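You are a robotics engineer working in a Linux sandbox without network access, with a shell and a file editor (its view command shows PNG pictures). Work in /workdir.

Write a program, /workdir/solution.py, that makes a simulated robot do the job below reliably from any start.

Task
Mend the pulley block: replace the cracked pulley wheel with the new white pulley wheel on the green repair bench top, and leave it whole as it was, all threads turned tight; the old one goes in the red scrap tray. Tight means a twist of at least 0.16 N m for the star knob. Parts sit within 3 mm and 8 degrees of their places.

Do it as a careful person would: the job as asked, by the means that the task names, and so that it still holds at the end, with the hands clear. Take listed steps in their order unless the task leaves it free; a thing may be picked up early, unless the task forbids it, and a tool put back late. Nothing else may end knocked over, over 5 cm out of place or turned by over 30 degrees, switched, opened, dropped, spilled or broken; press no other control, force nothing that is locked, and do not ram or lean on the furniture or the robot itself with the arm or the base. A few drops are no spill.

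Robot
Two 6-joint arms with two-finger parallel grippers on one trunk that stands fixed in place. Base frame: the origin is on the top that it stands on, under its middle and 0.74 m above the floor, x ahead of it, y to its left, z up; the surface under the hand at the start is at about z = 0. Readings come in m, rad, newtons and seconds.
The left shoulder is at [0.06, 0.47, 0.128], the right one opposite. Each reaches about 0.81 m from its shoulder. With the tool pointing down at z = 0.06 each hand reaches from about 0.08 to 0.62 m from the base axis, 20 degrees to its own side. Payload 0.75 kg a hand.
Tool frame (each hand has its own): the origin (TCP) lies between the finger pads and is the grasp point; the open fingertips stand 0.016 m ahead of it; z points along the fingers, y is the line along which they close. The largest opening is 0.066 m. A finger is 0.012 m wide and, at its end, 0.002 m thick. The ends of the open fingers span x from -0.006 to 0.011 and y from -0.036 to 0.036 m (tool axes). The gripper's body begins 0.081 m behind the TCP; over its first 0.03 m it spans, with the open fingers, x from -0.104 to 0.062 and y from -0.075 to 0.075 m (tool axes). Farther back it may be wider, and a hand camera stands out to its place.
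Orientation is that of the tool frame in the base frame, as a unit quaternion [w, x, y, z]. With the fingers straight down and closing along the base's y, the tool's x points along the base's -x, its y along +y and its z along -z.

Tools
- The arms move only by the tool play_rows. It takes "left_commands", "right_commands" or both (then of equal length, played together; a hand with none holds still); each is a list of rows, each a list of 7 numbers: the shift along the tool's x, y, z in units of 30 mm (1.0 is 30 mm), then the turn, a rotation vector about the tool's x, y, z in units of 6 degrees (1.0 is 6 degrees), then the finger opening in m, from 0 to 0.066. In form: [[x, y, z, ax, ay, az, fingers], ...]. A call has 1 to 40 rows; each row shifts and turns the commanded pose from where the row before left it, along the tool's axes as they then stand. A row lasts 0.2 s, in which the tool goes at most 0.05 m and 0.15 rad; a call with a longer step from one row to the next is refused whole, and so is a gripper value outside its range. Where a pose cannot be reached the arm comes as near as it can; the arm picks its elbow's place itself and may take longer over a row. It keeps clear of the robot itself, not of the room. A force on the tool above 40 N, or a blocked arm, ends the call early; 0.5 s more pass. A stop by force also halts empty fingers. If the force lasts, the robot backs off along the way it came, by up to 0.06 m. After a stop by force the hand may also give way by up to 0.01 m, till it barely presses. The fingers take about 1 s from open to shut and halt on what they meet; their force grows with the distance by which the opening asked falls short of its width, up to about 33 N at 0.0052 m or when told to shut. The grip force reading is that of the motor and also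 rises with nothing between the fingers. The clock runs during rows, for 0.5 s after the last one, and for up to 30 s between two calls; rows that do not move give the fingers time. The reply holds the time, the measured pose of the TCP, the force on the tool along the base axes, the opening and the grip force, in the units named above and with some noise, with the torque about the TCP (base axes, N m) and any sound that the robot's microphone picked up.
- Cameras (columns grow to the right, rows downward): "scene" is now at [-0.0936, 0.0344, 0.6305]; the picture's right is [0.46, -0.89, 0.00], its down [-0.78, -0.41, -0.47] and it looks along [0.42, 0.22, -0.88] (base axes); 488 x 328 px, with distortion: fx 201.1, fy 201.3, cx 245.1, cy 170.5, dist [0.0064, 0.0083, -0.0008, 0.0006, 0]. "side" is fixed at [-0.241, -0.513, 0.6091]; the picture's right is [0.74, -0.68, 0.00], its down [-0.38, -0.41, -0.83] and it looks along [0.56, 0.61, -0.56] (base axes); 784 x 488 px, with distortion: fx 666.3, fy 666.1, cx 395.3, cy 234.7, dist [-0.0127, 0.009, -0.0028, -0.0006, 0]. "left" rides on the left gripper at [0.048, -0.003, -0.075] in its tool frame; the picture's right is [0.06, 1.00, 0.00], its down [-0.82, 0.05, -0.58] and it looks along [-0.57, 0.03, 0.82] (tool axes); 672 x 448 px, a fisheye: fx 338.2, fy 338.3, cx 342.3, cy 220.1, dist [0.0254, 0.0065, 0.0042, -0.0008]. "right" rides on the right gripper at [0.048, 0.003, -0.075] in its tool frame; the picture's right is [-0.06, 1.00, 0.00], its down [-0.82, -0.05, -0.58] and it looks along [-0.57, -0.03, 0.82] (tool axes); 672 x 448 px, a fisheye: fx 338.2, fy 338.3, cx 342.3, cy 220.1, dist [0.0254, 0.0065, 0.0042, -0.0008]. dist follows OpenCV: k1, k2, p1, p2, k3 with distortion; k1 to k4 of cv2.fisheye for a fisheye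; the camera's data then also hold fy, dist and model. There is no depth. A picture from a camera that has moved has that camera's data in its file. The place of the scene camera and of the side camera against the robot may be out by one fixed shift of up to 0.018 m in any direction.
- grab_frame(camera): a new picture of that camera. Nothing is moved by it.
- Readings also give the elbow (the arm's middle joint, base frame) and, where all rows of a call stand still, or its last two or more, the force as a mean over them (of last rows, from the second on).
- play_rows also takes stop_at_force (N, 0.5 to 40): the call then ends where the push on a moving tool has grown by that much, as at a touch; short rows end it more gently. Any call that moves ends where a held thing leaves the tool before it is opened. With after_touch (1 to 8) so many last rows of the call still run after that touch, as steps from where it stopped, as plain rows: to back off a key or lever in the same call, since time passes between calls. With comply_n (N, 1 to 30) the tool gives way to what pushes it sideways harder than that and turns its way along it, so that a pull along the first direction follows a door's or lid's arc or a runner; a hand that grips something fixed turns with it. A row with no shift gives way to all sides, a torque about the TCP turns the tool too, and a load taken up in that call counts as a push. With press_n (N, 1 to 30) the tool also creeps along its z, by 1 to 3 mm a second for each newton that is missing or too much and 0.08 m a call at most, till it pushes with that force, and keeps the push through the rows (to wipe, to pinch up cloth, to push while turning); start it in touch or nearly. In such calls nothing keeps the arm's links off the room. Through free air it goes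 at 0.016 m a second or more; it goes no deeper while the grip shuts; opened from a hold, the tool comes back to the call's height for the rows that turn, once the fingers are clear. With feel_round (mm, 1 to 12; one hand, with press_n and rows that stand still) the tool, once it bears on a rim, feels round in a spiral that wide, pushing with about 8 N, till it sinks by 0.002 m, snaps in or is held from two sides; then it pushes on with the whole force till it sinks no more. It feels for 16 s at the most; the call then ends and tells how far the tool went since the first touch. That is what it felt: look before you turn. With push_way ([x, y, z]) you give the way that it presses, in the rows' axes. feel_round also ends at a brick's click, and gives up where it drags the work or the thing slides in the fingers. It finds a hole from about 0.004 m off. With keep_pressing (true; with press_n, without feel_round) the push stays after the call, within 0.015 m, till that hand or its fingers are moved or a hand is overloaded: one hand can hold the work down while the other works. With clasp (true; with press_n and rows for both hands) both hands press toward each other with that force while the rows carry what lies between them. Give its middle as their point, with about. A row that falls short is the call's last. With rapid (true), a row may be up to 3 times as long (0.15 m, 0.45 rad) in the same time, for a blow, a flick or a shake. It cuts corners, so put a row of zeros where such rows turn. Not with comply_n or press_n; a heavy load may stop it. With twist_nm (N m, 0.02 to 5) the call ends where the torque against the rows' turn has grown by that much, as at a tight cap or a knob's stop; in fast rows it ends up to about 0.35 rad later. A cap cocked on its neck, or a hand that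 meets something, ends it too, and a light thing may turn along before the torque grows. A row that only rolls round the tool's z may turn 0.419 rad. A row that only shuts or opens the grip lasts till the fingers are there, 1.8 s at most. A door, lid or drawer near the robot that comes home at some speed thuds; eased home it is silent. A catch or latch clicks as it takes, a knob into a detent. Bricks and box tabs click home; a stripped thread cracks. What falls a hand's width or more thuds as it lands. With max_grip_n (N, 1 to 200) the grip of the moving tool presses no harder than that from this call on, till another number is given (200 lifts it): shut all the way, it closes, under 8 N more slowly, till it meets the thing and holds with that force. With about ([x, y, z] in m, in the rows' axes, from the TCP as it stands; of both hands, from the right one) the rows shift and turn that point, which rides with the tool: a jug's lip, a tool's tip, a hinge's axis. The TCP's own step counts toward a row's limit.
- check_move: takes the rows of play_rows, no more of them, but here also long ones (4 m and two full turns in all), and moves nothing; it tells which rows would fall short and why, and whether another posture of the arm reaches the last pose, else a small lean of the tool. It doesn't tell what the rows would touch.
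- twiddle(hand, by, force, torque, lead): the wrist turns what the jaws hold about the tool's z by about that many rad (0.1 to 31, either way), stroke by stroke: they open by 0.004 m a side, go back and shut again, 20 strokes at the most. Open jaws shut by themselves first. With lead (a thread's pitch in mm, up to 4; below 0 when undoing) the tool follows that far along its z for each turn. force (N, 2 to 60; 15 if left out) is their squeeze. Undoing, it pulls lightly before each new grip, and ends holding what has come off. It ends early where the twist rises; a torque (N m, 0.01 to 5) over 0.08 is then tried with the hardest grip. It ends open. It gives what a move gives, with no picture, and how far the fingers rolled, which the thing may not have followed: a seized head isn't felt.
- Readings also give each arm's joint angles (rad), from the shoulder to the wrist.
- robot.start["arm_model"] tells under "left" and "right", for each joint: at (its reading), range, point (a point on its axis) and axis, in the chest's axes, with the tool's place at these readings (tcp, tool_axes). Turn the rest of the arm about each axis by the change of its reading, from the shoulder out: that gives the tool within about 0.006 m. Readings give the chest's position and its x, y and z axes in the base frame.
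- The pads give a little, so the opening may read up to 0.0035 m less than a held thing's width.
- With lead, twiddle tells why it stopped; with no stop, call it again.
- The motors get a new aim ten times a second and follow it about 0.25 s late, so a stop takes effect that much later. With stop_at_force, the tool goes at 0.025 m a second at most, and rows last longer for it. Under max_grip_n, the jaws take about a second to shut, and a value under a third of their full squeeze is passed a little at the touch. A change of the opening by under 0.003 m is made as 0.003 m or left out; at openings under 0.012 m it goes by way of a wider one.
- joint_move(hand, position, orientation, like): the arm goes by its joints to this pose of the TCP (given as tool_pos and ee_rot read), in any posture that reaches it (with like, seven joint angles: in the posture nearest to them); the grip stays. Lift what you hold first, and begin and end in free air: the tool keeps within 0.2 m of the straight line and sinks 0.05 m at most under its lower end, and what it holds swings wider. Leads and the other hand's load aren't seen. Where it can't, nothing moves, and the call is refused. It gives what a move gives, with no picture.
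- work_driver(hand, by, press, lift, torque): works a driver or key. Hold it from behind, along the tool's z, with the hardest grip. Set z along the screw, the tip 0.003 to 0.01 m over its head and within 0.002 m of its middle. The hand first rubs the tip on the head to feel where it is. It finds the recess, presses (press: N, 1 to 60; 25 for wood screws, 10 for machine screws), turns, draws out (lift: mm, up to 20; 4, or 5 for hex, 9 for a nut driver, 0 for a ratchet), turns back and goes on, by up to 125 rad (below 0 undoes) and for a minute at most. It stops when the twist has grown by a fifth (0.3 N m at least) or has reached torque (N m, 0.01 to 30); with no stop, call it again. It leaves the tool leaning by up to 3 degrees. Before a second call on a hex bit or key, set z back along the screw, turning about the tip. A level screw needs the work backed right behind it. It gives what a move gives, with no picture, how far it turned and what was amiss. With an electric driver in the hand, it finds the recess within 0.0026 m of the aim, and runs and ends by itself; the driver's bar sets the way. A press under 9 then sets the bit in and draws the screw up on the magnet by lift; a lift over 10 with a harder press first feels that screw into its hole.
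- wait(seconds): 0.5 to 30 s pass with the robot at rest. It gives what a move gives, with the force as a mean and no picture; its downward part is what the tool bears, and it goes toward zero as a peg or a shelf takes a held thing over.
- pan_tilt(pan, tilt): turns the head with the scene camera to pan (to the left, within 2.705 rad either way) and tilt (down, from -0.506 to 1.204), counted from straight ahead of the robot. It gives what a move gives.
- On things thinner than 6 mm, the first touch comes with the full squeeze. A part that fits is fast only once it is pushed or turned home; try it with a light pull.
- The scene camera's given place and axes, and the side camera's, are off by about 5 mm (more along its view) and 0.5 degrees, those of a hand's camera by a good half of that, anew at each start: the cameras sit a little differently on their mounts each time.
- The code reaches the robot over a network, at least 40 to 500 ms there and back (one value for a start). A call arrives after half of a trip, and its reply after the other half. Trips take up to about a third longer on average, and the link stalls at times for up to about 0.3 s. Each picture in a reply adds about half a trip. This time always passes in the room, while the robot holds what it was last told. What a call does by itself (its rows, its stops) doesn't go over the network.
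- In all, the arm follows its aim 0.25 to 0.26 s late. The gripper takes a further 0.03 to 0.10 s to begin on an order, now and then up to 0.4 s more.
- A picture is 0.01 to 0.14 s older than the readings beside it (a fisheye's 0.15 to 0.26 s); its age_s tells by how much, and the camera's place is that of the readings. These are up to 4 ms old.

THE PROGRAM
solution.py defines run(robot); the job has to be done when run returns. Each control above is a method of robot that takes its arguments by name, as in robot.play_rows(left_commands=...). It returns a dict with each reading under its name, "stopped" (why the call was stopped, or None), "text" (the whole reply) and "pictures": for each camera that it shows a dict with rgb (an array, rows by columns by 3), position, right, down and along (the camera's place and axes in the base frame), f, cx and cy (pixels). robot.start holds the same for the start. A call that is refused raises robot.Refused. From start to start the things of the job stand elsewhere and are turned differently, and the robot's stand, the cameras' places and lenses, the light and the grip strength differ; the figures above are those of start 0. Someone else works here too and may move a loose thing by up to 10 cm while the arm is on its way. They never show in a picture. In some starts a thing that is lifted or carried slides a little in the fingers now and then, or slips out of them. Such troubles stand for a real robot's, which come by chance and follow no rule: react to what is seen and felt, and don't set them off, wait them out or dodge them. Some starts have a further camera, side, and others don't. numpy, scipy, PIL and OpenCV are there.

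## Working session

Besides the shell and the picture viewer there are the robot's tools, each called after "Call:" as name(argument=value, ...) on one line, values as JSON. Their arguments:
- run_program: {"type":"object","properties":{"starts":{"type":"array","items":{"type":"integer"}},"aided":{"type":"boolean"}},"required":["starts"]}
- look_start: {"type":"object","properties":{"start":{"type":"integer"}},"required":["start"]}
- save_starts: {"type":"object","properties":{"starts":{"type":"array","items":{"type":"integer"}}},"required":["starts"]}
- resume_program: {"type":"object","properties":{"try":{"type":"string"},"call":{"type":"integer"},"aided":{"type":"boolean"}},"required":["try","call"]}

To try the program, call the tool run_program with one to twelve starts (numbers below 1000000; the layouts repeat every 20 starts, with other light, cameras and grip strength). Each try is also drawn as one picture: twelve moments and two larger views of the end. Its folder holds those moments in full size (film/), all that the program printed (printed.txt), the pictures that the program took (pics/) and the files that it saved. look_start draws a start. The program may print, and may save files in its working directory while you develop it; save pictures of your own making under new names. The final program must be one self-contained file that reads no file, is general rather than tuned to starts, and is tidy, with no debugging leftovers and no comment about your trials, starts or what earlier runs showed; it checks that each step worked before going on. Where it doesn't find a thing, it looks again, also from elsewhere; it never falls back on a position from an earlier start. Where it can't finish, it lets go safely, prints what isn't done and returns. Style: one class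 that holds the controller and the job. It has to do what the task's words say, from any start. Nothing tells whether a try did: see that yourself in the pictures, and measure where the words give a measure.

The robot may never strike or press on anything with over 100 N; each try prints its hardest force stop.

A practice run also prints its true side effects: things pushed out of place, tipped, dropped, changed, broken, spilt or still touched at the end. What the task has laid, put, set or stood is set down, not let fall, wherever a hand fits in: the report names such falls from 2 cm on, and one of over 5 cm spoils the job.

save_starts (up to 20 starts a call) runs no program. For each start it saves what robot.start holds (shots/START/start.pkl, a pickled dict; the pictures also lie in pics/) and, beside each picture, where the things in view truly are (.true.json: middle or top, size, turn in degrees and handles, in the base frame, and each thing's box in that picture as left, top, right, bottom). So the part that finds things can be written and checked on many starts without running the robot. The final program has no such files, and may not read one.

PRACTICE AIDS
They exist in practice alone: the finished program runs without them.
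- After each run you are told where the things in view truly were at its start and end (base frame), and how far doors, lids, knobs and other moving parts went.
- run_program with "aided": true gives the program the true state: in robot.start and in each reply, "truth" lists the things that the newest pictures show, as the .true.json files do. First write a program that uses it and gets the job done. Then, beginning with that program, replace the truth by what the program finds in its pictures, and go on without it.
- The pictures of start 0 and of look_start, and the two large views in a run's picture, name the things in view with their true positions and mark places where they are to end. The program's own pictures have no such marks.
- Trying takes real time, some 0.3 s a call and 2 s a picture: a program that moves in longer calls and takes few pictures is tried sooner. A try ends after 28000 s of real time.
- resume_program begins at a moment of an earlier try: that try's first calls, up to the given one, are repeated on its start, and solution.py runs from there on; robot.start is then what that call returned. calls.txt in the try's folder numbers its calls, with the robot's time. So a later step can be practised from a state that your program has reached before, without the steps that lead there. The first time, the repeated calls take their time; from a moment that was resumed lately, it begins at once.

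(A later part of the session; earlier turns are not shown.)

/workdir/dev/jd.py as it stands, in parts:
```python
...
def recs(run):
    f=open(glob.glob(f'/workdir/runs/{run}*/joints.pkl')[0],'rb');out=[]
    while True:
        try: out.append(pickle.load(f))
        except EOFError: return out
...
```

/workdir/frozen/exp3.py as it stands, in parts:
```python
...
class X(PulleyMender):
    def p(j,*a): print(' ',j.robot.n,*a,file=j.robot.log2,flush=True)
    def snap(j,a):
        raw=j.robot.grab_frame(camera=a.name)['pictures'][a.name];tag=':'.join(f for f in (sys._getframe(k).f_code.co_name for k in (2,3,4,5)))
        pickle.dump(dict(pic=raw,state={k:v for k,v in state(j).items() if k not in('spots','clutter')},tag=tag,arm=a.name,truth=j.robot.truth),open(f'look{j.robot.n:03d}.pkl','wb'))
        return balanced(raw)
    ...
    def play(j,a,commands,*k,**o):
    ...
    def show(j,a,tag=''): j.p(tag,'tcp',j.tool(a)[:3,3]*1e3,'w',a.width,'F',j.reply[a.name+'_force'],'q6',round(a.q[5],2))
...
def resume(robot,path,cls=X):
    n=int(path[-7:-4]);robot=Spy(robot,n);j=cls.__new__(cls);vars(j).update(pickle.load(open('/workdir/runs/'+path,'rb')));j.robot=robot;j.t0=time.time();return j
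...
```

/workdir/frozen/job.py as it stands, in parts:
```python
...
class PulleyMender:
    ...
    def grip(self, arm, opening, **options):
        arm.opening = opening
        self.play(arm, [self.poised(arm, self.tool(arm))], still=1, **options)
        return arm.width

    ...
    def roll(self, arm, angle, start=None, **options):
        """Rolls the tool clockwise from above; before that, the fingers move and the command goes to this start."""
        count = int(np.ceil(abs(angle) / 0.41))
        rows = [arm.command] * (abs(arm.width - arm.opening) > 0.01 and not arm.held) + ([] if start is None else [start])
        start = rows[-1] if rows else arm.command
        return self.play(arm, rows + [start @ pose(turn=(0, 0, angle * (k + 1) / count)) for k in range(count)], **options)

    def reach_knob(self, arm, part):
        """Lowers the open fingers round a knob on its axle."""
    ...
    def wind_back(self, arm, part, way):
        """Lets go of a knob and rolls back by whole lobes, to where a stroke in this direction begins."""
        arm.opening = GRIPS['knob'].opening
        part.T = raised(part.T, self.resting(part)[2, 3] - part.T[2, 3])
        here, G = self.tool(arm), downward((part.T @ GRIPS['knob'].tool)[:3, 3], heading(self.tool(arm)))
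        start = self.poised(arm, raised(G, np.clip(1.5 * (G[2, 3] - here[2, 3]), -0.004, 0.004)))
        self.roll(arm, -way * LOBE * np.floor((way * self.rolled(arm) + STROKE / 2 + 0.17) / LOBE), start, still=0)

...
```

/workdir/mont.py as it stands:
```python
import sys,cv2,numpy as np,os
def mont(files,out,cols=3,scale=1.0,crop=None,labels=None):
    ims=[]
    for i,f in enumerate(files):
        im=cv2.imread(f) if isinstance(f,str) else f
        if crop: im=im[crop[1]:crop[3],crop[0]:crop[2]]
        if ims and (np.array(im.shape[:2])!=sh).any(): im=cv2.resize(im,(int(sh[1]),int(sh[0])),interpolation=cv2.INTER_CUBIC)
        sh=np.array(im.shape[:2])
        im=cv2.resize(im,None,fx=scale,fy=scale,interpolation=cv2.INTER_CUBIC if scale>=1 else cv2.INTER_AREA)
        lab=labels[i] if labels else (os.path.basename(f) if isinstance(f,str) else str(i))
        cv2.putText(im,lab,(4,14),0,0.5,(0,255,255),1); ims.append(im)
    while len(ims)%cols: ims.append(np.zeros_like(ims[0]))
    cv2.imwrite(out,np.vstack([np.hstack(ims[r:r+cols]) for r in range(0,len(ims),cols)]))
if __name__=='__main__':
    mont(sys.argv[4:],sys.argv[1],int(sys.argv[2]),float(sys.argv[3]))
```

```bash
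cd /workdir; for r in runs/017*; do echo == $r; grep -h "DROP\|RESULT\|truth" $r/log.txt | cut -c1-210; done; cat dev/dbg.py
```

```text
== runs/017_start40
  51 DROP knob 2 the knob slipped out of the fingers
  60 RESULT found knob False [-98.09  10.35  -0.07]
  63 truth [('star knob', [-2.0, 46.0, 85.0], 0), ('star knob', [-101.0, 14.0, 19.0], 90)]
  87 DROP knob 3 the knob slipped out of the fingers
  94 RESULT found knob False [-34.83 130.39  -0.44]
  97 truth [('star knob', [-35.0, 138.0, 15.0], 180), ('star knob', [-101.0, 14.0, 19.0], 90)]
  104 DROP washer 3 the washer slipped out of the fingers
  109 RESULT found washer False [164.75  79.26   0.07]
  112 truth [('thick washer', [-2.0, 46.0, 67.0], 0), ('thick washer', [-5.0, -11.0, 67.0], 0)]
  121 DROP washer 2 the washer slipped out of the fingers
  130 RESULT found washer False [  0.   115.77  -0.08]
  133 truth [('thick washer', [0.0, 81.0, 67.0], 180), ('thick washer', [-5.0, -11.0, 67.0], 0)]
  141 DROP cover 3 the cover slipped out of the fingers
  145 RESULT found cover False [-73.59  28.84   0.22]
  148 truth [('cover plate', [-77.0, 30.0, 9.0], 165)]
  155 DROP spacer 1 the spacer slipped out of the fingers
  173 RESULT missing spacer the spacer is nowhere to be seen
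  176 truth [('brass spacer', [-3.0, 46.0, 51.0], 0), ('brass spacer', [-1.0, -40.0, 51.0], 0)]
  186 DROP cracked wheel 1 the cracked wheel slipped out of the fingers
  202 RESULT missing cracked wheel the cracked wheel is nowhere to be seen
  204 truth [('cracked pulley wheel', [-1.0, -40.0, 38.0], 0)]
== runs/017_start41
  49 DROP knob 3 the knob slipped out of the fingers
  68 RESULT found knob False [ 49.52 -89.35   0.21]
  71 truth [('star knob', [-2.0, 48.0, 86.0], 0), ('star knob', [-8.0, -5.0, 80.0], 60)]
== runs/017_start42
  50 DROP knob 0 the knob slipped out of the fingers
  55 RESULT found knob True [  0.19 -43.66  81.17]
  58 truth [('star knob', [0.0, 42.0, 85.0], 0), ('star knob', [0.0, -44.0, 94.0], 0)]
== runs/017_start43
  52 DROP knob 1 the knob slipped out of the fingers
  57 RESULT found knob True [ -0.2  -42.1   79.86]
  60 truth [('star knob', [-7.0, 43.0, 85.0], 0), ('star knob', [-7.0, -43.0, 94.0], 0)]
== runs/017_start44
  49 DROP knob 1 the knob slipped out of the fingers
  54 RESULT found knob True [  0.63 -42.82  80.21]
  57 truth [('star knob', [-5.0, 43.0, 84.0], 0), ('star knob', [-4.0, -43.0, 93.0], 0)]
== runs/017_start45
  56 DROP knob 3 the knob slipped out of the fingers
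  61 RESULT found knob False [-96.76  -7.9   -0.42]
  64 truth [('star knob', [-0.0, 41.0, 84.0], 0), ('star knob', [-100.0, -12.0, 15.0], 180)]
  90 DROP knob 2 the knob slipped out of the fingers
  95 RESULT found knob False [-153.3    26.76    0.08]
  98 truth [('star knob', [-149.0, 26.0, 19.0], 90), ('star knob', [-101.0, -17.0, 15.0], 180)]
  108 DROP washer 2 the washer slipped out of the fingers
  130 RESULT missing washer the washer is nowhere to be seen
  133 truth [('thick washer', [-0.0, 41.0, 66.0], 0), ('thick washer', [-71.0, -30.0, 14.0], 90)]
  143 DROP washer 0 the washer slipped out of the fingers
  150 RESULT found washer False [56.18 44.86  0.07]
  153 truth [('thick washer', [-1.0, 43.0, 81.0], 39), ('thick washer', [-71.0, -30.0, 14.0], 90)]
  161 DROP cover 2 the cover slipped out of the fingers
  166 RESULT found cover False [-60.94  23.53  -0.3 ]
  169 truth [('cover plate', [-60.0, 22.0, 4.0], 0)]
  179 DROP spacer 1 the spacer slipped out of the fingers
  186 RESULT found spacer False [ 51.06 -54.63  -0.04]
  189 truth [('brass spacer', [-0.0, 42.0, 50.0], 0), ('brass spacer', [1.0, -46.0, 81.0], 24)]
  198 DROP cracked wheel 1 the cracked wheel slipped out of the fingers
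  214 RESULT missing cracked wheel the cracked wheel is nowhere to be seen
  216 truth [('cracked pulley wheel', [-1.0, -44.0, 37.0], 0)]
== runs/017_start48
  50 DROP knob 2 the knob slipped out of the fingers
  59 RESULT found knob False [-224.02  124.42   -0.09]
  62 truth [('star knob', [-6.0, 44.0, 84.0], 0), ('star knob', [-250.0, 130.0, 15.0], 180)]
  89 DROP knob 1 the knob slipped out of the fingers
  94 RESULT found knob True [ 0.7  43.47 80.07]
  97 truth [('star knob', [-6.0, 44.0, 93.0], 0), ('star knob', [-250.0, 130.0, 15.0], 180)]
== runs/017_start53
  49 DROP knob 0 the knob slipped out of the fingers
  54 RESULT found knob True [ 1.01 43.5  80.63]
  57 truth [('star knob', [11.0, 41.0, 94.0], 0), ('star knob', [10.0, -45.0, 84.0], 0)]
import sys,pickle,time,copy,numpy as np,cv2
sys.path[:0]=['/workdir','/workdir/dev']
from job import *
np.set_printoptions(precision=2,suppress=True,linewidth=200)
class Spy:
    """counts calls, keeps texts"""
    def __init__(s,robot,n=0): s.r=robot;s.n=n;s.start=robot.start;s.Refused=robot.Refused;s.truth=None;s.log=open('texts.txt','w');s.log2=open('log.txt','w');s.jl=open('joints.pkl','wb')
    def __getattr__(s,k):
        f=getattr(s.r,k)
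        def g(**a):
            r=f(**a);s.n+=1
            if 'truth' in r: s.truth=r['truth']
            t=[l for l in r['text'].split('\n') if not l.startswith(('left_','right_','chest','head','clock','taken','truth')) and 'joints allow' not in l]
            s.log.write(f"{s.n} {k} {({x:y for x,y in a.items() if 'commands' not in x})} t={r.get('clock')} stopped={r['stopped']} {t}\n");s.log.flush()
            return r
        return g
def state(j): return {k:v for k,v in vars(j).items() if k not in('robot',) and not callable(v)}
def draw(pic,Tc,solids,edges=None,z=2,box=None):
    im=cv2.resize(pic['rgb'][:,:,::-1],None,fx=z,fy=z,interpolation=cv2.INTER_CUBIC);o=Tc[:3,3]
    for s in solids:
        X,t=outline(s,o,0.001);dist=np.linalg.norm(X-o,axis=1);d,w=cast(solids,o,(X-o)/dist[:,None])
        for p in project(pic,apply(inv(Tc),X[d>dist-0.0005])): 
            u,v=np.rint((p+.5)*z-.5).astype(int)
            if 0<=u<im.shape[1] and 0<=v<im.shape[0]: im[v:v+1+(z>2),u:u+1+(z>2)]=(255,0,255)
    if edges is not None:
        for p in edges.pixels: cv2.circle(im,tuple(np.rint((p+.5)*z-.5).astype(int)),1,(0,255,255),-1)
    return im if box is None else im[box[1]*z:box[3]*z,box[0]*z:box[2]*z]
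```

```bash
cd /workdir; tail -22 runs/017_start41/log.txt | cut -c1-200; tail -12 runs/017_start41/texts.txt | cut -c1-250; cat runs/017_start41/printed.txt | tail -20; cat dev/jd.py
```

```text
  33 stroke -5.25 True turns 4.39 off [ 0.3  -1.58  1.8 ] w 0.035 Fz 0.8 Tz -0.04
  35 stroke -5.24 True turns 3.56 off [ 0.3  -0.67  1.94] w 0.035 Fz 4.9 Tz -0.04
  37 stroke -5.25 True turns 2.73 off [ 0.27 -1.53  2.11] w 0.035 Fz 0.6 Tz -0.04
  39 stroke -5.25 True turns 1.89 off [0.29 0.09 1.52] w 0.035 Fz 3.4 Tz -0.05
  41 stroke -5.25 True turns 1.06 off [-0.11 -0.75  2.36] w 0.035 Fz 2.8 Tz -0.06
  43 stroke -5.23 True turns 0.23 off [ 0.12 -1.13  2.19] w 0.035 Fz 2.6 Tz -0.01
  45 stroke -5.25 True turns -0.61 off [-0.05 -0.51  0.8 ] w 0.035 Fz -0.4 Tz -0.02
  46 gripped knob [-1.08  0.   24.47] tcp [  0.46 -43.93 104.56] w 0.0346 F [0.4, -1.7, 0.6] q6 2.6
  47 pull error -0.3 F -3.4
  47 fast False
  49 LOST knob [ -3.33   7.41 119.39] stopped: the held thing left the tool (test)
  49 DROP knob 3 the knob slipped out of the fingers
  49 FREE HANDS
  51 SEARCH knob
  53 locate knob False [-3.33  7.41  0.  ] change [0. 0. 0. 0.] [0.29, 0.21, 0.21]
  55 locate knob False [-3.33  7.41  0.  ] change [0. 0. 0. 0.] [0.31, 0.0]
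  57 locate knob False [-3.33  7.41  0.  ] change [0. 0. 0. 0.] [0.28, 0.09]
  62 locate knob False [-327.33   17.01    0.  ] change [0. 0. 0. 0.] [0.07, 0.21, 0.23, 0.08]
  66 locate knob False [-144.93   78.21    0.  ] change [0. 0. 0. 0.] [0.0, 0.0, 0.1]
  68 locate knob True [ 49.52 -89.35   0.21] change [ 187.25 -203.56    0.21 -333.96] [0.0, 0.0, 0.44, 0.12]
  68 RESULT found knob False [ 49.52 -89.35   0.21]
  71 truth [('star knob', [-2.0, 48.0, 86.0], 0), ('star knob', [-8.0, -5.0, 80.0], 60)]
60 grab_frame {'camera': 'scene'} t=None stopped=None []
61 play_rows {} t=162.5 stopped=None ["left hand out of reach, approached as far as the arm can: row 20 (row 20: the arm would meet the robot's body; short by 0.021 m and 0.052 rad)"]
62 grab_frame {'camera': 'left'} t=None stopped=None []
63 pan_tilt {'pan': 0.7, 'tilt': 1.0} t=164.8 stopped=None []
64 grab_frame {'camera': 'scene'} t=None stopped=None []
65 play_rows {} t=168.0 stopped=None []
66 grab_frame {'camera': 'left'} t=None stopped=None []
67 play_rows {} t=170.2 stopped=None []
68 grab_frame {'camera': 'left'} t=None stopped=None []
69 play_rows {} t=174.4 stopped=None []
70 pan_tilt {'pan': 0, 'tilt': 1.1} t=176.0 stopped=None []
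71 grab_frame {'camera': 'scene'} t=None stopped=None []
  File "/workdir/frozen/job.py", line 689, in move
    self.play(arm, commands, still)
    ~~~~~~~~~^^^^^^^^^^^^^^^^^^^^^^
  File "/workdir/frozen/exp3.py", line 22, in play
    try: return super().play(a,commands,*k,**o)
                ~~~~~~~~~~~~^^^^^^^^^^^^^^^^^^^
  File "/workdir/frozen/job.py", line 631, in play
    stopped = self.note(self.robot.play_rows(**{arm.name + '_commands': rows}, **options))['stopped']
                        ~~~~~~~~~~~~~~~~~~~~^^^^^^^^^^^^^^^^^^^^^^^^^^^^^^^^^^^^^^^^^^^^^
  File "/workdir/dev/drop.py", line 15, in play_rows
    return Spy.__getattr__(s,'play_rows')(**a)
           ~~~~~~~~~~~~~~~~~~~~~~~~~~~~~~^^^^^
  File "/workdir/dev/dbg.py", line 11, in g
    r=f(**a);s.n+=1
           ~~~~~~~~~~~~^^
Refused: row 1 steps farther than a row can; nothing moved
import sys,pickle,glob
from dbg import *
def recs(run):
    f=open(glob.glob(f'/workdir/runs/{run}*/joints.pkl')[0],'rb');out=[]
    while True:
        try: out.append(pickle.load(f))
        except EOFError: return out
def arms(run):
    return pickle.load(open(sorted(glob.glob(f'/workdir/runs/{run}*/state*.pkl'))[0],'rb'))['arms']
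if __name__=='__main__':
    R=recs(sys.argv[1]);a,b=int(sys.argv[2]),int(sys.argv[3])
    np.set_printoptions(precision=1,suppress=True,linewidth=250)
    for r in R:
        if a<=r['n']<=b:
            c=r['path'][-1] if r['path'] else r['c0']
            if c is None: continue
            print(r['n'],r['arm'][0],r['tag'][:26].ljust(26),len(r['path']),r['still'],'dq',(r['q']-r['q0'])[[1,2,4]]*1e3,'c-q',(c-r['q'])*1e3,'lead',r['lead'][:,1]*1e3,r['lead'][:,2]*1e3,'z %.1f'%(r['tool'][2,3]*1e3),'F',r['F'])
```

```bash
cd /workdir; grep -B6 -A12 "LOST" runs/01[2456]*/log.txt | cut -c1-200 | sed 's/runs.//; s/.log.txt//' | head -90
```

```text
015_start31-  233 set down -0.9 tcp [  0.13 -48.07  62.87] w 0.0195 F [2.3, -5.5, 0.7] q6 -0.45
015_start31-  237 plate [0.24 0.1  4.03] [0.79]
015_start31-  237 seat share [0.54]
015_start31-  237 CHECKPOINT 9 put_back ['spacer'] clock 471.3 wall 702
015_start31-  239 locate cover True [113.49 -10.03  -0.19] change [ 0.08 -0.26  0.06  1.89] [0.8, 0.8, 0.43, 0.64]
015_start31-  243 gripped cover [ 4.38  0.   17.79] tcp [113.35 -14.39  17.61] w 0.0317 F [0.6, -0.7, 0.3] q6 -0.69
015_start31:  244 LOST cover [62.25 -7.05 60.15] stopped in row 6 (left hand): the held thing left the tool; the commanded pose is now the measured one
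015_start31-  244 FREE HANDS
015_start31-  247 SEARCH cover
015_start31-  249 locate cover True [ 84.79 -10.32  -0.12] change [  22.54   -3.27   -0.12 1601.09] [0.0, 0.64, 0.42, 0.33]
015_start31-  251 plate [ 0.46 -0.11  0.86] [0.79]
015_start31-  253 locate cover True [ 84.77 -10.09   0.03] change [-0.02  0.24  0.15  0.91] [0.82, 0.82, 0.48, 0.66]
015_start31-  268 gripped cover [ 3.79  0.   18.78] tcp [ 85.42 -13.73  18.84] w 0.0317 F [3.8, -5.2, 0.0] q6 -0.61
015_start31-  270 held cover [ 3.16  0.03 19.15] change [ 0.63  0.03 -0.37  0.    4.26 -0.65] foot [ 1.47  0.04 95.58] [0.75, 0.78]
015_start31-  281 threaded 1.8 [0. 0.] tcp [ 0.89 -2.81 99.35] w 0.0315 F [1.2, -0.5, 1.3] q6 -0.5
015_start31-  282 held cover [ 2.33  0.04 19.27] change [ 0.83  0.01 -0.12  0.    3.75 -0.07] foot [ 1.07 -0.7  80.05] [0.79, 0.79]
015_start31-  285 held cover [ 3.19  0.04 19.16] change [-0.86 -0.    0.1  -0.   -3.08 -0.03] foot [ 0.1   2.63 94.68] [0.78, 0.78]
015_start31-  289 threaded 1.5 [0.  1.5] tcp [ 1.11 -2.74 99.67] w 0.0315 F [0.3, 2.0, 1.9] q6 -0.5
015_start31-  290 held cover [ 2.32  0.04 19.27] change [ 0.87  0.   -0.1   0.    3.35  0.17] foot [ 1.3  -0.75 80.37] [0.8]
--
016_start36-  164 set down 0.7 tcp [ -35.74 -236.88   22.6 ] w 0.0569 F [1.2, 2.4, 10.4] q6 0.02
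016_start36-  168 locate cracked wheel True [ -37.99 -240.75    3.72] change [   -0.32    -0.22    -0.28 -1049.12] [0.88, 0.88]
016_start36-  168 CHECKPOINT 7 scrap ['cracked wheel'] clock 368.6 wall 617
016_start36-  171 plate [0.38 0.17 2.26] [0.84]
016_start36-  173 locate new wheel True [-82.36 168.49  -0.19] change [ 0.22  6.24 -0.19 -8.93] [0.25, 0.93]
016_start36-  177 gripped new wheel [ 4.71  0.   17.82] tcp [-79.84 164.55  17.63] w 0.0578 F [0.9, 0.4, 1.0] q6 0.02
016_start36:  178 LOST new wheel [-60.31 116.48  43.79] stopped in row 5 (left hand): the held thing left the tool; the commanded pose is now the measured one
016_start36-  178 FREE HANDS
016_start36-  181 SEARCH new wheel
016_start36-  183 locate new wheel True [-76.61 157.17  -1.27] change [-16.3   40.68  -1.27  -0.  ] [0.09, 1.0, 0.22]
016_start36-  185 plate [0.37 0.1  2.67] [0.83]
016_start36-  187 locate new wheel True [-76.12 157.35  -0.07] change [0.5  0.18 1.2  0.  ] [0.92, 0.93]
016_start36-  190 gripped new wheel [ 4.29  0.   19.04] tcp [-73.53 153.92  18.98] w 0.0575 F [-0.2, 0.2, 0.2] q6 0.01
016_start36-  192 held new wheel [ 4.39  0.06 17.9 ] change [-0.1   0.06  1.14 -0.    0.18  0.  ] foot [  1.03 -41.8  102.12] [0.93]
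016_start36-  195 threaded 7.0 [0. 0.] tcp [  0.59 -47.25  92.89] w 0.0575 F [-0.7, -2.4, 2.3] q6 -0.47
016_start36-  196 held new wheel [ 4.4   0.06 17.9 ] change [-0.01 -0.    0.   -0.    0.8   0.  ] foot [  0.66 -42.83  75.  ] [0.93]
016_start36-  198 set down 0.7 tcp [  1.32 -47.93  46.58] w 0.0575 F [1.3, -2.4, -0.2] q6 -0.48
016_start36-  202 plate [0.25 0.01 3.31] [0.79]
016_start36-  202 seat share [0.89]
--
016_start36-  268 set down -0.3 tcp [  0.72 -47.98  79.13] w 0.0256 F [1.2, -1.2, 9.8] q6 -0.47
016_start36-  272 plate [ 0.42 -0.42 -0.  ] [0.72]
016_start36-  272 seat share [0.9]
016_start36-  272 CHECKPOINT 11 put_back ['washer'] clock 517.9 wall 856
016_start36-  274 locate washer True [-160.38  187.07   -0.08] change [ 0.6   0.24 -0.08 -0.  ] [0.89, 0.89, 0.0, 0.0]
016_start36-  278 gripped washer [ 4.59  0.   17.94] tcp [-158.15  182.97   17.87] w 0.025 F [-0.2, -2.5, 1.4] q6 0.04
016_start36:  279 LOST washer [-117.21  152.55   38.14] stopped in row 5 (left hand): the held thing left the tool; the commanded pose is now the measured one
016_start36-  279 FREE HANDS
016_start36-  282 SEARCH washer
016_start36-  284 locate washer True [-151.89  180.96   -0.29] change [-34.67  28.42  -0.29  -0.  ] [0.0, 0.84]
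016_start36-  286 plate [ 0.44 -0.22  3.11] [0.81]
016_start36-  288 locate washer True [-150.82  181.22   -0.19] change [1.06 0.25 0.09 0.  ] [0.89, 0.88, 0.0, 0.0]
016_start36-  292 gripped washer [ 4.9   0.   17.72] tcp [-148.27  176.85   17.53] w 0.025 F [1.2, 1.0, 0.5] q6 0.0
016_start36-  295 held washer [ 4.72  0.06 17.06] change [ 0.18  0.06  0.66  0.    1.3  -0.  ] foot [ 0.95 41.82 92.77] [0.94]
016_start36-  301 threaded 8.4 [0. 0.] tcp [ 0.61 37.87 90.7 ] w 0.025 F [0.0, 0.6, 2.0] q6 -0.55
016_start36-  302 held washer [ 4.73  0.06 17.02] change [-0.01 -0.    0.04  0.    1.82 -0.  ] foot [ 0.69 42.58 73.68] [0.95]
016_start36-  304 set down 0.1 tcp [ 0.54 37.64 79.15] w 0.025 F [-0.1, 1.1, 14.2] q6 -0.55
016_start36-  308 plate [ 0.23 -0.58  2.8 ] [0.68]
016_start36-  308 seat share [0.89]
```

```bash
cd /workdir/dev; python3 jd.py 017_start41 55 80 2>&1 | cut -c1-230; grep -l "out of reach" ../runs/01[0-9]*/texts.txt; grep -h "out of reach" ../runs/01[0-9]*/texts.txt | cut -c1-260
```

```text
56 l play:move:travel           24 2 dq [-0.6 -6.2  4.9] c-q [  2.3  -8.9 -14.7   1.3  -0.4  -8.2] lead [-36.1  -7.5] [-10.4  -1.8] z 167.7 F [-2.1, 4.7, -2.1]
58 l play:move:travel           17 2 dq [-782.1  727.1   37.2] c-q [ -9.1 -15.3   5.2   4.8 -10.5  -7.5] lead [-35.8  -6.9] [-10.8  -1.6] z 205.7 F [4.4, -2.0, 1.1]
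61 l play:move:travel           22 2 dq [ 483.6 -348.3 -114. ] c-q [  74.   121.8 -140.5   -7.4    3.8  -50. ] lead [-18.3  -0.8] [-11.4   4.3] z 175.6 F [1.4, 4.1, -1.0]
65 l play:move:travel           9 2 dq [-271.6  221.4  -10.4] c-q [ 115.4  127.9 -113.5   -2.6  -30.7   -3.9] lead [ 1.5 89.6] [ -46.2 -104. ] z 193.9 F [0.9, -5.2, 1.4]
67 l play:move:travel           3 2 dq [-44.1  80.3  -9.1] c-q [ 118.5  130.8 -108.8   -5.1  -37.8   -4.9] lead [78.5 47.9] [-35.  -70.8] z 181.6 F [1.7, -4.6, 0.6]
69 l play:move:travel           13 2 dq [-192.2   72.   148.5] c-q [303.5  57.1 -34.8   3.  -36.3 181.4] lead [86.  94.2] [-39.9 -85.4] z 202.8 F [-1.9, -0.4, -1.3]
71 l play:move:travel           19 2 dq [0. 0. 0.] c-q [1029.3  766.8 -555.9    0.4 -231.1  103.1] lead [-9.8 47.5] [-30.2  -5.6] z 203.2 F [-1.0, 0.3, -0.7]
../runs/017_start41/texts.txt
61 play_rows {} t=162.5 stopped=None ["left hand out of reach, approached as far as the arm can: row 20 (row 20: the arm would meet the robot's body; short by 0.021 m and 0.052 rad)"]
```

```bash
cd /workdir; for s in 42 43 53; do echo == $s; tail -8 runs/017_start$s/log.txt | cut -c1-200; tail -6 runs/017_start$s/texts.txt | cut -c1-250; tail -3 runs/017_start$s/printed.txt; done; cd dev; python3 jd.py 017_start42 58 80 2>&1 | cut -c1-230
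```

```text
== 42
  50 LOST knob [-13.58 -47.44 106.71] stopped: the held thing left the tool (test)
  50 DROP knob 0 the knob slipped out of the fingers
  50 FREE HANDS
  53 SEARCH knob
  55 plate [0. 0. 0.] [0.1]
  55 RESULT found knob True [  0.19 -43.66  81.17]
  58 truth [('star knob', [0.0, 42.0, 85.0], 0), ('star knob', [0.0, -44.0, 94.0], 0)]
  60 locate knob True [  0.17 -43.85  81.16] change [ 0.17 -0.75  1.08 -2.91] [0.91, 0.92]
61 play_rows {} t=153.9 stopped=None []
62 play_rows {} t=155.5 stopped=None []
63 play_rows {} t=156.5 stopped=None []
64 play_rows {} t=157.5 stopped=None []
65 play_rows {} t=159.5 stopped=None []
66 play_rows {'max_grip_n': 15} t=161.8 stopped=stopped in row 5 (left hand): the held thing left the tool; the commanded pose is now the measured one ['stopped in row 5 (left hand): the held thing left the tool; the commanded pose is now the measure
  File "/workdir/frozen/job.py", line 640, in play
    raise RuntimeError(f'the {arm.name} arm was {stopped}')
RuntimeError: the left arm was stopped in row 5 (left hand): the held thing left the tool; the commanded pose is now the measured one
== 43
  52 LOST knob [-12.73 -30.22 107.  ] stopped: the held thing left the tool (test)
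  52 DROP knob 1 the knob slipped out of the fingers
  52 FREE HANDS
  55 SEARCH knob
  57 plate [0. 0. 0.] [0.0]
  57 RESULT found knob True [ -0.2  -42.1   79.86]
  60 truth [('star knob', [-7.0, 43.0, 85.0], 0), ('star knob', [-7.0, -43.0, 94.0], 0)]
  62 locate knob True [ -0.18 -42.12  79.82] change [-0.18  0.98 -0.25 -2.33] [0.94, 0.9]
62 grab_frame {'camera': 'left'} t=None stopped=None []
63 play_rows {} t=164.4 stopped=None []
64 play_rows {} t=166.1 stopped=None []
65 play_rows {} t=167.2 stopped=None []
66 play_rows {} t=169.4 stopped=None []
67 play_rows {'max_grip_n': 15} t=171.9 stopped=stopped in row 6 (left hand): the held thing left the tool; the commanded pose is now the measured one ['stopped in row 6 (left hand): the held thing left the tool; the commanded pose is now the measure
  File "/workdir/frozen/job.py", line 640, in play
    raise RuntimeError(f'the {arm.name} arm was {stopped}')
RuntimeError: the left arm was stopped in row 6 (left hand): the held thing left the tool; the commanded pose is now the measured one
== 53
  49 LOST knob [ -9.23  28.23 105.21] stopped: the held thing left the tool (test)
  49 DROP knob 0 the knob slipped out of the fingers
  49 FREE HANDS
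  52 SEARCH knob
  54 plate [0. 0. 0.] [0.0]
  54 RESULT found knob True [ 1.01 43.5  80.63]
  57 truth [('star knob', [11.0, 41.0, 94.0], 0), ('star knob', [10.0, -45.0, 84.0], 0)]
  59 locate knob True [ 1.09 43.74 80.69] change [1.09 0.64 0.62 4.41] [0.83, 0.76]
59 grab_frame {'camera': 'right'} t=None stopped=None []
60 play_rows {} t=165.4 stopped=None []
61 play_rows {} t=167.2 stopped=None []
62 play_rows {} t=168.3 stopped=None []
63 play_rows {} t=171.2 stopped=None []
64 play_rows {'max_grip_n': 15} t=174.2 stopped=stopped in row 6 (right hand): the held thing left the tool; the commanded pose is now the measured one ['stopped in row 6 (right hand): the held thing left the tool; the commanded pose is now the measu
  File "/workdir/frozen/job.py", line 640, in play
    raise RuntimeError(f'the {arm.name} arm was {stopped}')
RuntimeError: the right arm was stopped in row 6 (right hand): the held thing left the tool; the commanded pose is now the measured one
59 l play:move:travel           20 2 dq [ 984.7 -920.3  -49.5] c-q [  3.8  -2.3 -19.1  -2.8   5.4  -0.4] lead [-29.4  -5.1] [-17.4  -1.1] z 132.7 F [-0.7, 1.7, 1.1]
61 l play:move:settle           1 1 dq [ 10.3 -12.1   8.7] c-q [  2.9  -8.  -22.   -2.1   3.   -0.6] lead [-32.5  -6.4] [-18.3  -7.9] z 131.3 F [-3.6, 7.2, -2.6]
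62 l play:move:lower_round      3 2 dq [ 16.   54.5 -76.5] c-q [ 2.2 -9.1 -0.3 -2.4 -7.3  2.4] lead [-32.5  -6.7] [-19.4  -7.9] z 107.2 F [0.7, -2.0, 1.8]
63 l play:move:settle           1 1 dq [  0.1  11.8 -12.3] c-q [  3.1 -34.4  -8.8  -2.2   1.2   3.1] lead [-32.5  -7.1] [-19.3  -6.8] z 103.6 F [4.5, -10.0, 0.4]
64 l play:move:settle           1 1 dq [-1.2  0.3  6.9] c-q [  2.8 -33.1 -21.6   0.    0.6   3.1] lead [-32.5  -7.1] [-19.4  -7.1] z 104.2 F [0.0, 0.5, -3.6]
65 l play:roll:wind_back        7 0 dq [-0.6 -0.2 -8.8] c-q [  2.8 -19.4 -12.   -2.1   1.   -3.4] lead [-32.5  -7.1] [-19.4  -7.1] z 104.5 F [0.6, -3.3, -0.1]
66 l play:roll:stroke           14 1 dq [-0.3  0.1 18.2] c-q [  33.6  -19.1  -12.1   14.1  -17.2 3988.5] lead [-32.5  -7.1] [-19.4  -7.1] z 104.7 F [1.1, 0.5, 0.5]
```

```bash
cd /workdir/dev; python3 -c "
from jd import *
for s in (42,43,44,48,53):
    R=recs(f'017_start{s}');r=R[-1];print(s,r['n'],r['w'],r['F'],r['M'],r['tool'][:3,3]*1e3,(r['q']-r['q0'])*1e3)
"; ls ../runs/017_start42 ../runs/017_start42/film; cat ../runs/017_start42/texts.txt | tail -1
```

```text
42 66 0.029 [1.1, 0.5, 0.5] [0.13, 0.1, 0.0] [ 15.22 -33.73 104.7 ] [ -30.94   -0.35    0.1   -15.43   18.16 1212.76]
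43 67 0.029 [-0.6, 0.8, 0.6] [0.13, 0.01, -0.01] [ 12.74 -32.52 105.47] [ -25.74   -5.68    3.86  -12.83   15.42 1337.3 ]
44 64 0.0284 [0.0, 0.5, 0.8] [0.16, 0.04, -0.05] [ 15.55 -33.13 104.59] [ -26.93   -1.23   -2.09  -10.17   24.31 1321.  ]
48 105 0.0283 [1.6, 0.1, 0.5] [0.11, 0.06, 0.04] [ 14.06  54.74 103.86] [ -38.3     0.23    1.21  -14.54   14.23 1155.98]
53 64 0.0278 [2.2, 4.4, 2.4] [-0.16, 0.05, -0.04] [ -3.12  43.07 102.98] [    6.28    -0.85     1.06     3.15    13.46 -1542.37]
../runs/017_start42:
calls.txt
film
film.png
joints.pkl
log.txt
look005.pkl
look007.pkl
look009.pkl
look011.pkl
look013.pkl
look016.pkl
look018.pkl
look020.pkl
look022.pkl
look024.pkl
look026.pkl
look055.pkl
look060.pkl
pics
printed.txt
solution.py
state024.pkl
state058.pkl
texts.txt

../runs/017_start42/film:
00_0s.png
01_11s.png
02_21s.png
03_33s.png
04_47s.png
05_58s.png
06_80s.png
07_97s.png
08_113s.png
09_128s.png
10_148s.png
11_162s.png
66 play_rows {'max_grip_n': 15} t=161.8 stopped=stopped in row 5 (left hand): the held thing left the tool; the commanded pose is now the measured one ['stopped in row 5 (left hand): the held thing left the tool; the commanded pose is now the measured one']
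```

```bash
cd /workdir; python3 mont.py view/a.png 2 1 runs/017_start42/film/11_162s.png runs/017_start42/pics/*060* 2>&1 | tail -1; ls runs/017_start42/pics | tail -5; tail -12 runs/017_start42/calls.txt | cut -c1-400
```

```text
AttributeError: 'NoneType' object has no attribute 'shape'
074_left.png
077_scene.json
077_scene.png
079_left.json
079_left.png
55 141.1 s grab_frame
56 146.2 s play_rows
57 147.4 s pan_tilt
58 147.5 s grab_frame
59 152.6 s play_rows
60 152.7 s grab_frame
61 153.9 s play_rows
62 155.5 s play_rows
63 156.5 s play_rows
64 157.5 s play_rows
65 159.5 s play_rows
66 161.8 s play_rows
```

View /workdir/runs/017_start42/film.png

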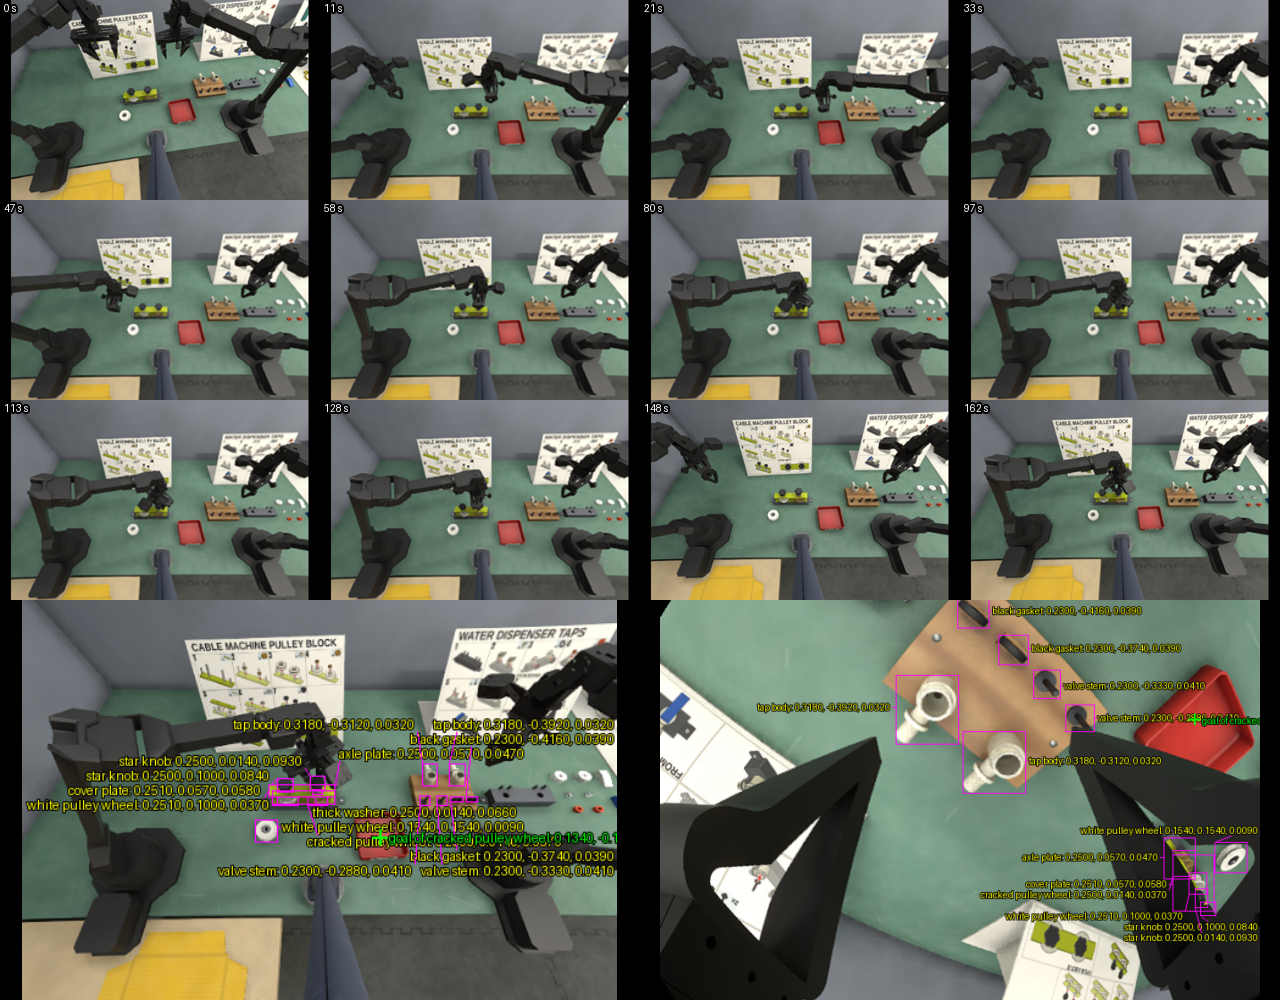

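```bash
cd /workdir; cat > solution.py <<'E'
import sys; sys.path[:0]=['/workdir/frozen']
import job
sys.path[1:1]=['/workdir/dev']
from exp3 import *
def run(robot):
    j=resume(robot,'017_start42/state058.pkl');a=j.main;part=j.parts['knob',-1]
    j.reach_knob(a,part);j.wind_back(a,part,-1);j.show(a,'wound')
    j.grip(a,0.028,max_grip_n=15);j.show(a,'gripped')
    for k in range(10):
        try: j.roll(a,-0.2,still=2)
        except RuntimeError as e: j.p(e);break
        j.show(a,'roll');j.p('M',j.reply[a.name+'_ft_torque'],[(t['centre'],t['yaw'],t['tilt']) for t in j.robot.truth if 'knob' in t['name']]);j.snap(a)
E
```

```text
(no output)
```

Call:
resume_program(try="017_start42", call=58, aided=true)

```text
start 42: the program ran to its end; ended at 173 s after 27 calls; force stops 0; side effects: pb knob is still touched; picture: runs/018_start42/film.png
truly, at the start (base frame, m): white pulley wheel middle [0.25, 0.1, 0.037], turned -90.0 degrees; white pulley wheel middle [0.154, 0.154, 0.009], turned 176.0 degrees; cover plate middle [0.25, 0.057, 0.058], turned -90.0 degrees; thick washer middle [0.25, 0.1, 0.066], turned -90.0 degrees; thick washer middle [0.25, 0.014, 0.066], turned -90.0 degrees; star knob middle [0.25, 0.1, 0.084], turned -90.0 degrees; star knob middle [0.25, 0.014, 0.084], turned -90.0 degrees; cracked pulley wheel middle [0.25, 0.015, 0.037], turned -90.0 degrees; red scrap tray top [0.134, -0.154, 0.004], turned -87.0 degrees; tap body middle [0.318, -0.312, 0.032], turned -90.0 degrees; valve stem middle [0.23, -0.288, 0.041], turned -90.0 degrees; axle plate middle [0.25, 0.057, 0.047], turned -90.0 degrees; pulley leaflet middle [0.543, 0.145, 0.133], turned -86.0 degrees; red scrap tray middle [0.134, -0.154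, 0.016], turned -87.0 degrees; valve stem middle [0.23, -0.333, 0.041], turned -90.0 degrees; black gasket middle [0.23, -0.374, 0.039], turned -90.0 degrees
truly, at the end (base frame, m): white pulley wheel middle [0.25, 0.1, 0.037], turned -90.0 degrees; white pulley wheel middle [0.154, 0.154, 0.009], turned 176.0 degrees; cover plate middle [0.25, 0.057, 0.058], turned -90.0 degrees; thick washer middle [0.25, 0.1, 0.066], turned -90.0 degrees; thick washer middle [0.25, 0.014, 0.066], turned -90.0 degrees; star knob middle [0.25, 0.1, 0.084], turned -90.0 degrees; star knob middle [0.25, 0.014, 0.094], turned -107.0 degrees; cracked pulley wheel middle [0.25, 0.014, 0.037], turned -90.0 degrees; red scrap tray top [0.134, -0.154, 0.004], turned -87.0 degrees; axle plate middle [0.25, 0.057, 0.047], turned -90.0 degrees; black gasket middle [0.23, -0.374, 0.039], turned -90.0 degrees; black gasket middle [0.23, -0.416, 0.039], turned -90.0 degrees; tap body middle [0.318, -0.392, 0.032], turned -90.0 degrees; valve stem middle [0.23, -0.333, 0.041], turned -90.0 degrees; tap body middle [0.318, -0.312, 0.032], turned -90.0 degrees; valve stem middle [0.23, -0.288, 0.041], turned -90.0 degrees
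truly, parts that move: yellow welcome box lid flap turns from 90 (shut) to 0 (open) degrees: 0 at the start, 0 to 0 on the way, 0 at the end
```

```bash
cd /workdir; cat runs/018_start42/log.txt | cut -c1-220
```

```text
  60 locate knob True [  0.27 -43.65  81.22] change [ 0.27 -0.55  1.15 -0.49] [0.87]
  64 wound tcp [  1.15 -44.19 103.69] w 0.0496 F [-0.7, 0.5, 0.2] q6 -2.59
  65 gripped tcp [  0.95 -44.29 103.69] w 0.0351 F [1.8, -3.6, -0.2] q6 -2.59
  66 roll tcp [  0.03 -43.93 103.63] w 0.0357 F [-1.9, 4.7, 0.0] q6 -2.4
  66 M [-0.12, -0.1, 0.01] [([0.25, 0.1, 0.084], -90.0, 0), ([0.25, 0.014, 0.093], 149.0, 0)]
  68 roll tcp [  0.36 -44.38 103.75] w 0.0357 F [-0.2, -0.5, -0.6] q6 -2.19
  68 M [-0.03, -0.04, 0.02] [([0.25, 0.1, 0.084], -90.0, 0), ([0.25, 0.014, 0.093], 161.0, 0)]
  70 roll tcp [  0.6  -44.16 103.94] w 0.0357 F [-0.4, 1.3, 0.4] q6 -1.99
  70 M [-0.16, -0.09, -0.04] [([0.25, 0.1, 0.084], -90.0, 0), ([0.25, 0.014, 0.094], 172.0, 0)]
  72 roll tcp [  0.72 -44.39 103.81] w 0.0357 F [-0.2, -0.8, 0.1] q6 -1.8
  72 M [0.0, -0.03, 0.0] [([0.25, 0.1, 0.084], -90.0, 0), ([0.251, 0.014, 0.093], -176.0, 0)]
  74 roll tcp [  0.6  -43.88 103.96] w 0.0357 F [-1.3, 3.5, -0.3] q6 -1.59
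  74 M [-0.13, -0.1, -0.02] [([0.25, 0.1, 0.084], -90.0, 0), ([0.25, 0.014, 0.093], -165.0, 0)]
  76 roll tcp [  0.79 -43.99 104.08] w 0.0357 F [0.0, -0.3, 0.3] q6 -1.39
  76 M [0.02, -0.04, -0.02] [([0.25, 0.1, 0.084], -90.0, 0), ([0.251, 0.014, 0.094], -153.0, 0)]
  78 roll tcp [  0.42 -43.83 104.28] w 0.0357 F [-2.5, 3.9, -0.6] q6 -1.2
  78 M [-0.16, -0.07, -0.02] [([0.25, 0.1, 0.084], -90.0, 0), ([0.25, 0.015, 0.094], -142.0, 0)]
  80 roll tcp [  0.91 -44.21 104.38] w 0.0357 F [0.2, 0.8, -0.5] q6 -1.0
  80 M [-0.08, -0.07, -0.03] [([0.25, 0.1, 0.084], -90.0, 0), ([0.251, 0.014, 0.094], -131.0, 0)]
  82 roll tcp [  0.94 -44.15 104.43] w 0.0357 F [0.1, -2.4, -0.5] q6 -0.8
  82 M [0.11, -0.02, -0.01] [([0.25, 0.1, 0.084], -90.0, 0), ([0.251, 0.014, 0.094], -119.0, 0)]
  84 roll tcp [  0.73 -43.81 104.5 ] w 0.0357 F [-0.9, 2.4, 0.1] q6 -0.59
  84 M [-0.02, -0.05, -0.04] [([0.25, 0.1, 0.084], -90.0, 0), ([0.25, 0.014, 0.094], -107.0, 0)]
```

```bash
cd /workdir; cat > solution.py <<'E'
import sys; sys.path[:0]=['/workdir/frozen']
import job
sys.path[1:1]=['/workdir/dev']
from exp3 import *
def run(robot):
    j=resume(robot,'017_start42/state058.pkl');a=j.main;part=j.parts['knob',-1]
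    j.reach_knob(a,part);j.wind_back(a,part,-1);j.show(a,'wound')
    a.opening=0.028
    for k in range(4):
        try: j.roll(a,-1.2,still=1,max_grip_n=15)
        except RuntimeError as e: j.p(e)
        j.show(a,'roll');j.snap(a);j.p('M',j.reply[a.name+'_ft_torque'],[(t['centre'],t['yaw'],t['tilt']) for t in j.robot.truth if 'knob' in t['name']])
E
```

```text
(no output)
```

Call:
resume_program(try="017_start42", call=58, aided=true)

```text
start 42: the program ran to its end; ended at 167 s after 14 calls; force stops 0; side effects: pb knob is still touched; picture: runs/019_start42/film.png
truly, at the start (base frame, m): white pulley wheel middle [0.25, 0.1, 0.037], turned -90.0 degrees; white pulley wheel middle [0.154, 0.154, 0.009], turned 176.0 degrees; cover plate middle [0.25, 0.057, 0.058], turned -90.0 degrees; thick washer middle [0.25, 0.1, 0.066], turned -90.0 degrees; thick washer middle [0.25, 0.014, 0.066], turned -90.0 degrees; star knob middle [0.25, 0.1, 0.084], turned -90.0 degrees; star knob middle [0.25, 0.014, 0.084], turned -90.0 degrees; cracked pulley wheel middle [0.25, 0.015, 0.037], turned -90.0 degrees; red scrap tray top [0.134, -0.154, 0.004], turned -87.0 degrees; tap body middle [0.318, -0.312, 0.032], turned -90.0 degrees; valve stem middle [0.23, -0.288, 0.041], turned -90.0 degrees; axle plate middle [0.25, 0.057, 0.047], turned -90.0 degrees; pulley leaflet middle [0.543, 0.145, 0.133], turned -86.0 degrees; red scrap tray middle [0.134, -0.154, 0.016], turned -87.0 degrees; valve stem middle [0.23, -0.333, 0.041], turned -90.0 degrees; black gasket middle [0.23, -0.374, 0.039], turned -90.0 degrees
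truly, at the end (base frame, m): white pulley wheel middle [0.25, 0.1, 0.037], turned -91.0 degrees; white pulley wheel middle [0.154, 0.154, 0.009], turned 176.0 degrees; cover plate middle [0.25, 0.057, 0.058], turned -91.0 degrees; thick washer middle [0.249, 0.1, 0.066], turned -90.0 degrees; thick washer middle [0.25, 0.015, 0.066], turned -90.0 degrees; star knob middle [0.25, 0.1, 0.084], turned -90.0 degrees; star knob middle [0.25, 0.014, 0.092], turned -53.0 degrees; cracked pulley wheel middle [0.249, 0.014, 0.037], turned -91.0 degrees; red scrap tray top [0.134, -0.154, 0.004], turned -87.0 degrees; axle plate middle [0.25, 0.057, 0.047], turned -90.0 degrees; black gasket middle [0.23, -0.374, 0.039], turned -90.0 degrees; black gasket middle [0.23, -0.416, 0.039], turned -90.0 degrees; tap body middle [0.318, -0.392, 0.032], turned -90.0 degrees; valve stem middle [0.23, -0.333, 0.041], turned -90.0 degrees; tap body middle [0.318, -0.312, 0.032], turned -90.0 degrees; valve stem middle [0.23, -0.288, 0.041], turned -90.0 degrees
```

```bash
cd /workdir; cat runs/019_start42/log.txt | cut -c1-220
```

```text
  60 locate knob True [  0.19 -43.75  81.17] change [ 0.19 -0.65  1.1  -1.19] [0.9]
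  64 wound tcp [  0.11 -43.81 104.2 ] w 0.0496 F [0.4, -2.5, 0.5] q6 -2.58
  65 the left arm was stopped in row 5 (left hand): the held thing left the tool; the commanded pose is now the measured one
  65 roll tcp [ 15.55 -34.17 104.18] w 0.0284 F [0.8, -2.2, 0.9] q6 -1.41
  66 M [0.16, 0.03, 0.04] [([0.25, 0.1, 0.084], -90.0, 0), ([0.25, 0.014, 0.093], 129.0, 0)]
  67 roll tcp [ 29.76 -24.23 111.07] w 0.0278 F [2.3, 8.2, 5.9] q6 -0.24
  68 M [0.0, 0.21, -0.21] [([0.25, 0.091, 0.099], -90.0, 7), ([0.25, 0.005, 0.098], 81.0, 7)]
  69 roll tcp [ 27.35 -27.68 109.51] w 0.0281 F [0.9, 3.5, 2.8] q6 0.99
  70 M [0.05, 0.04, 0.0] [([0.246, 0.1, 0.085], -90.0, 3), ([0.245, 0.014, 0.093], -26.0, 3)]
  71 roll tcp [ 29.37 -24.57 108.34] w 0.0287 F [0.4, 12.4, 2.7] q6 2.17
  72 M [-0.14, 0.03, -0.17] [([0.25, 0.1, 0.084], -90.0, 0), ([0.25, 0.014, 0.092], -53.0, 0)]
```

```bash
cd /workdir; cat > solution.py <<'E'
import sys; sys.path[:0]=['/workdir/frozen']
import job
sys.path[1:1]=['/workdir/dev']
from exp3 import *
def run(robot):
    j=resume(robot,'017_start42/state058.pkl');a=j.main;part=j.parts['knob',-1]
    j.reach_knob(a,part);j.wind_back(a,part,-1);j.show(a,'wound')
    a.opening=0.028;j.play(a,[a.command],still=0,max_grip_n=15);j.show(a,'gripped');j.snap(a);j.p([(t['centre'],t['yaw'],t['tilt']) for t in j.robot.truth if 'knob' in t['name']])
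    for k in range(3):
        try: j.roll(a,-1.2,still=1,max_grip_n=15)
        except RuntimeError as e: j.p(e);break
        finally: j.show(a,'roll');j.snap(a);j.p('M',j.reply[a.name+'_ft_torque'],[(t['centre'],t['yaw'],t['tilt']) for t in j.robot.truth if 'knob' in t['name']])
E
```

```text
(no output)
```

Call:
resume_program(try="017_start42", call=58, aided=true)

```text
start 42: the program ran to its end; ended at 162 s after 10 calls; force stops 0; side effects: pb knob is still touched; picture: runs/020_start42/film.png
truly, at the start (base frame, m): white pulley wheel middle [0.25, 0.1, 0.037], turned -90.0 degrees; white pulley wheel middle [0.154, 0.154, 0.009], turned 176.0 degrees; cover plate middle [0.25, 0.057, 0.058], turned -90.0 degrees; thick washer middle [0.25, 0.1, 0.066], turned -90.0 degrees; thick washer middle [0.25, 0.014, 0.066], turned -90.0 degrees; star knob middle [0.25, 0.1, 0.084], turned -90.0 degrees; star knob middle [0.25, 0.014, 0.084], turned -90.0 degrees; cracked pulley wheel middle [0.25, 0.015, 0.037], turned -90.0 degrees; red scrap tray top [0.134, -0.154, 0.004], turned -87.0 degrees; tap body middle [0.318, -0.312, 0.032], turned -90.0 degrees; valve stem middle [0.23, -0.288, 0.041], turned -90.0 degrees; axle plate middle [0.25, 0.057, 0.047], turned -90.0 degrees; pulley leaflet middle [0.543, 0.145, 0.133], turned -86.0 degrees; red scrap tray middle [0.134, -0.154, 0.016], turned -87.0 degrees; valve stem middle [0.23, -0.333, 0.041], turned -90.0 degrees; black gasket middle [0.23, -0.374, 0.039], turned -90.0 degrees
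truly, at the end (base frame, m): white pulley wheel middle [0.25, 0.1, 0.037], turned -90.0 degrees; white pulley wheel middle [0.154, 0.154, 0.009], turned 176.0 degrees; cover plate middle [0.25, 0.057, 0.058], turned -90.0 degrees; thick washer middle [0.25, 0.1, 0.066], turned -91.0 degrees; thick washer middle [0.25, 0.014, 0.066], turned -90.0 degrees; star knob middle [0.25, 0.1, 0.084], turned -90.0 degrees; star knob middle [0.25, 0.014, 0.093], turned 141.0 degrees; cracked pulley wheel middle [0.25, 0.014, 0.037], turned -90.0 degrees; red scrap tray top [0.134, -0.154, 0.004], turned -87.0 degrees; axle plate middle [0.25, 0.057, 0.047], turned -90.0 degrees; black gasket middle [0.23, -0.374, 0.039], turned -90.0 degrees; black gasket middle [0.23, -0.416, 0.039], turned -90.0 degrees; tap body middle [0.318, -0.392, 0.032], turned -90.0 degrees; valve stem middle [0.23, -0.333, 0.041], turned -90.0 degrees; tap body middle [0.318, -0.312, 0.032], turned -90.0 degrees; valve stem middle [0.23, -0.288, 0.041], turned -90.0 degrees
```

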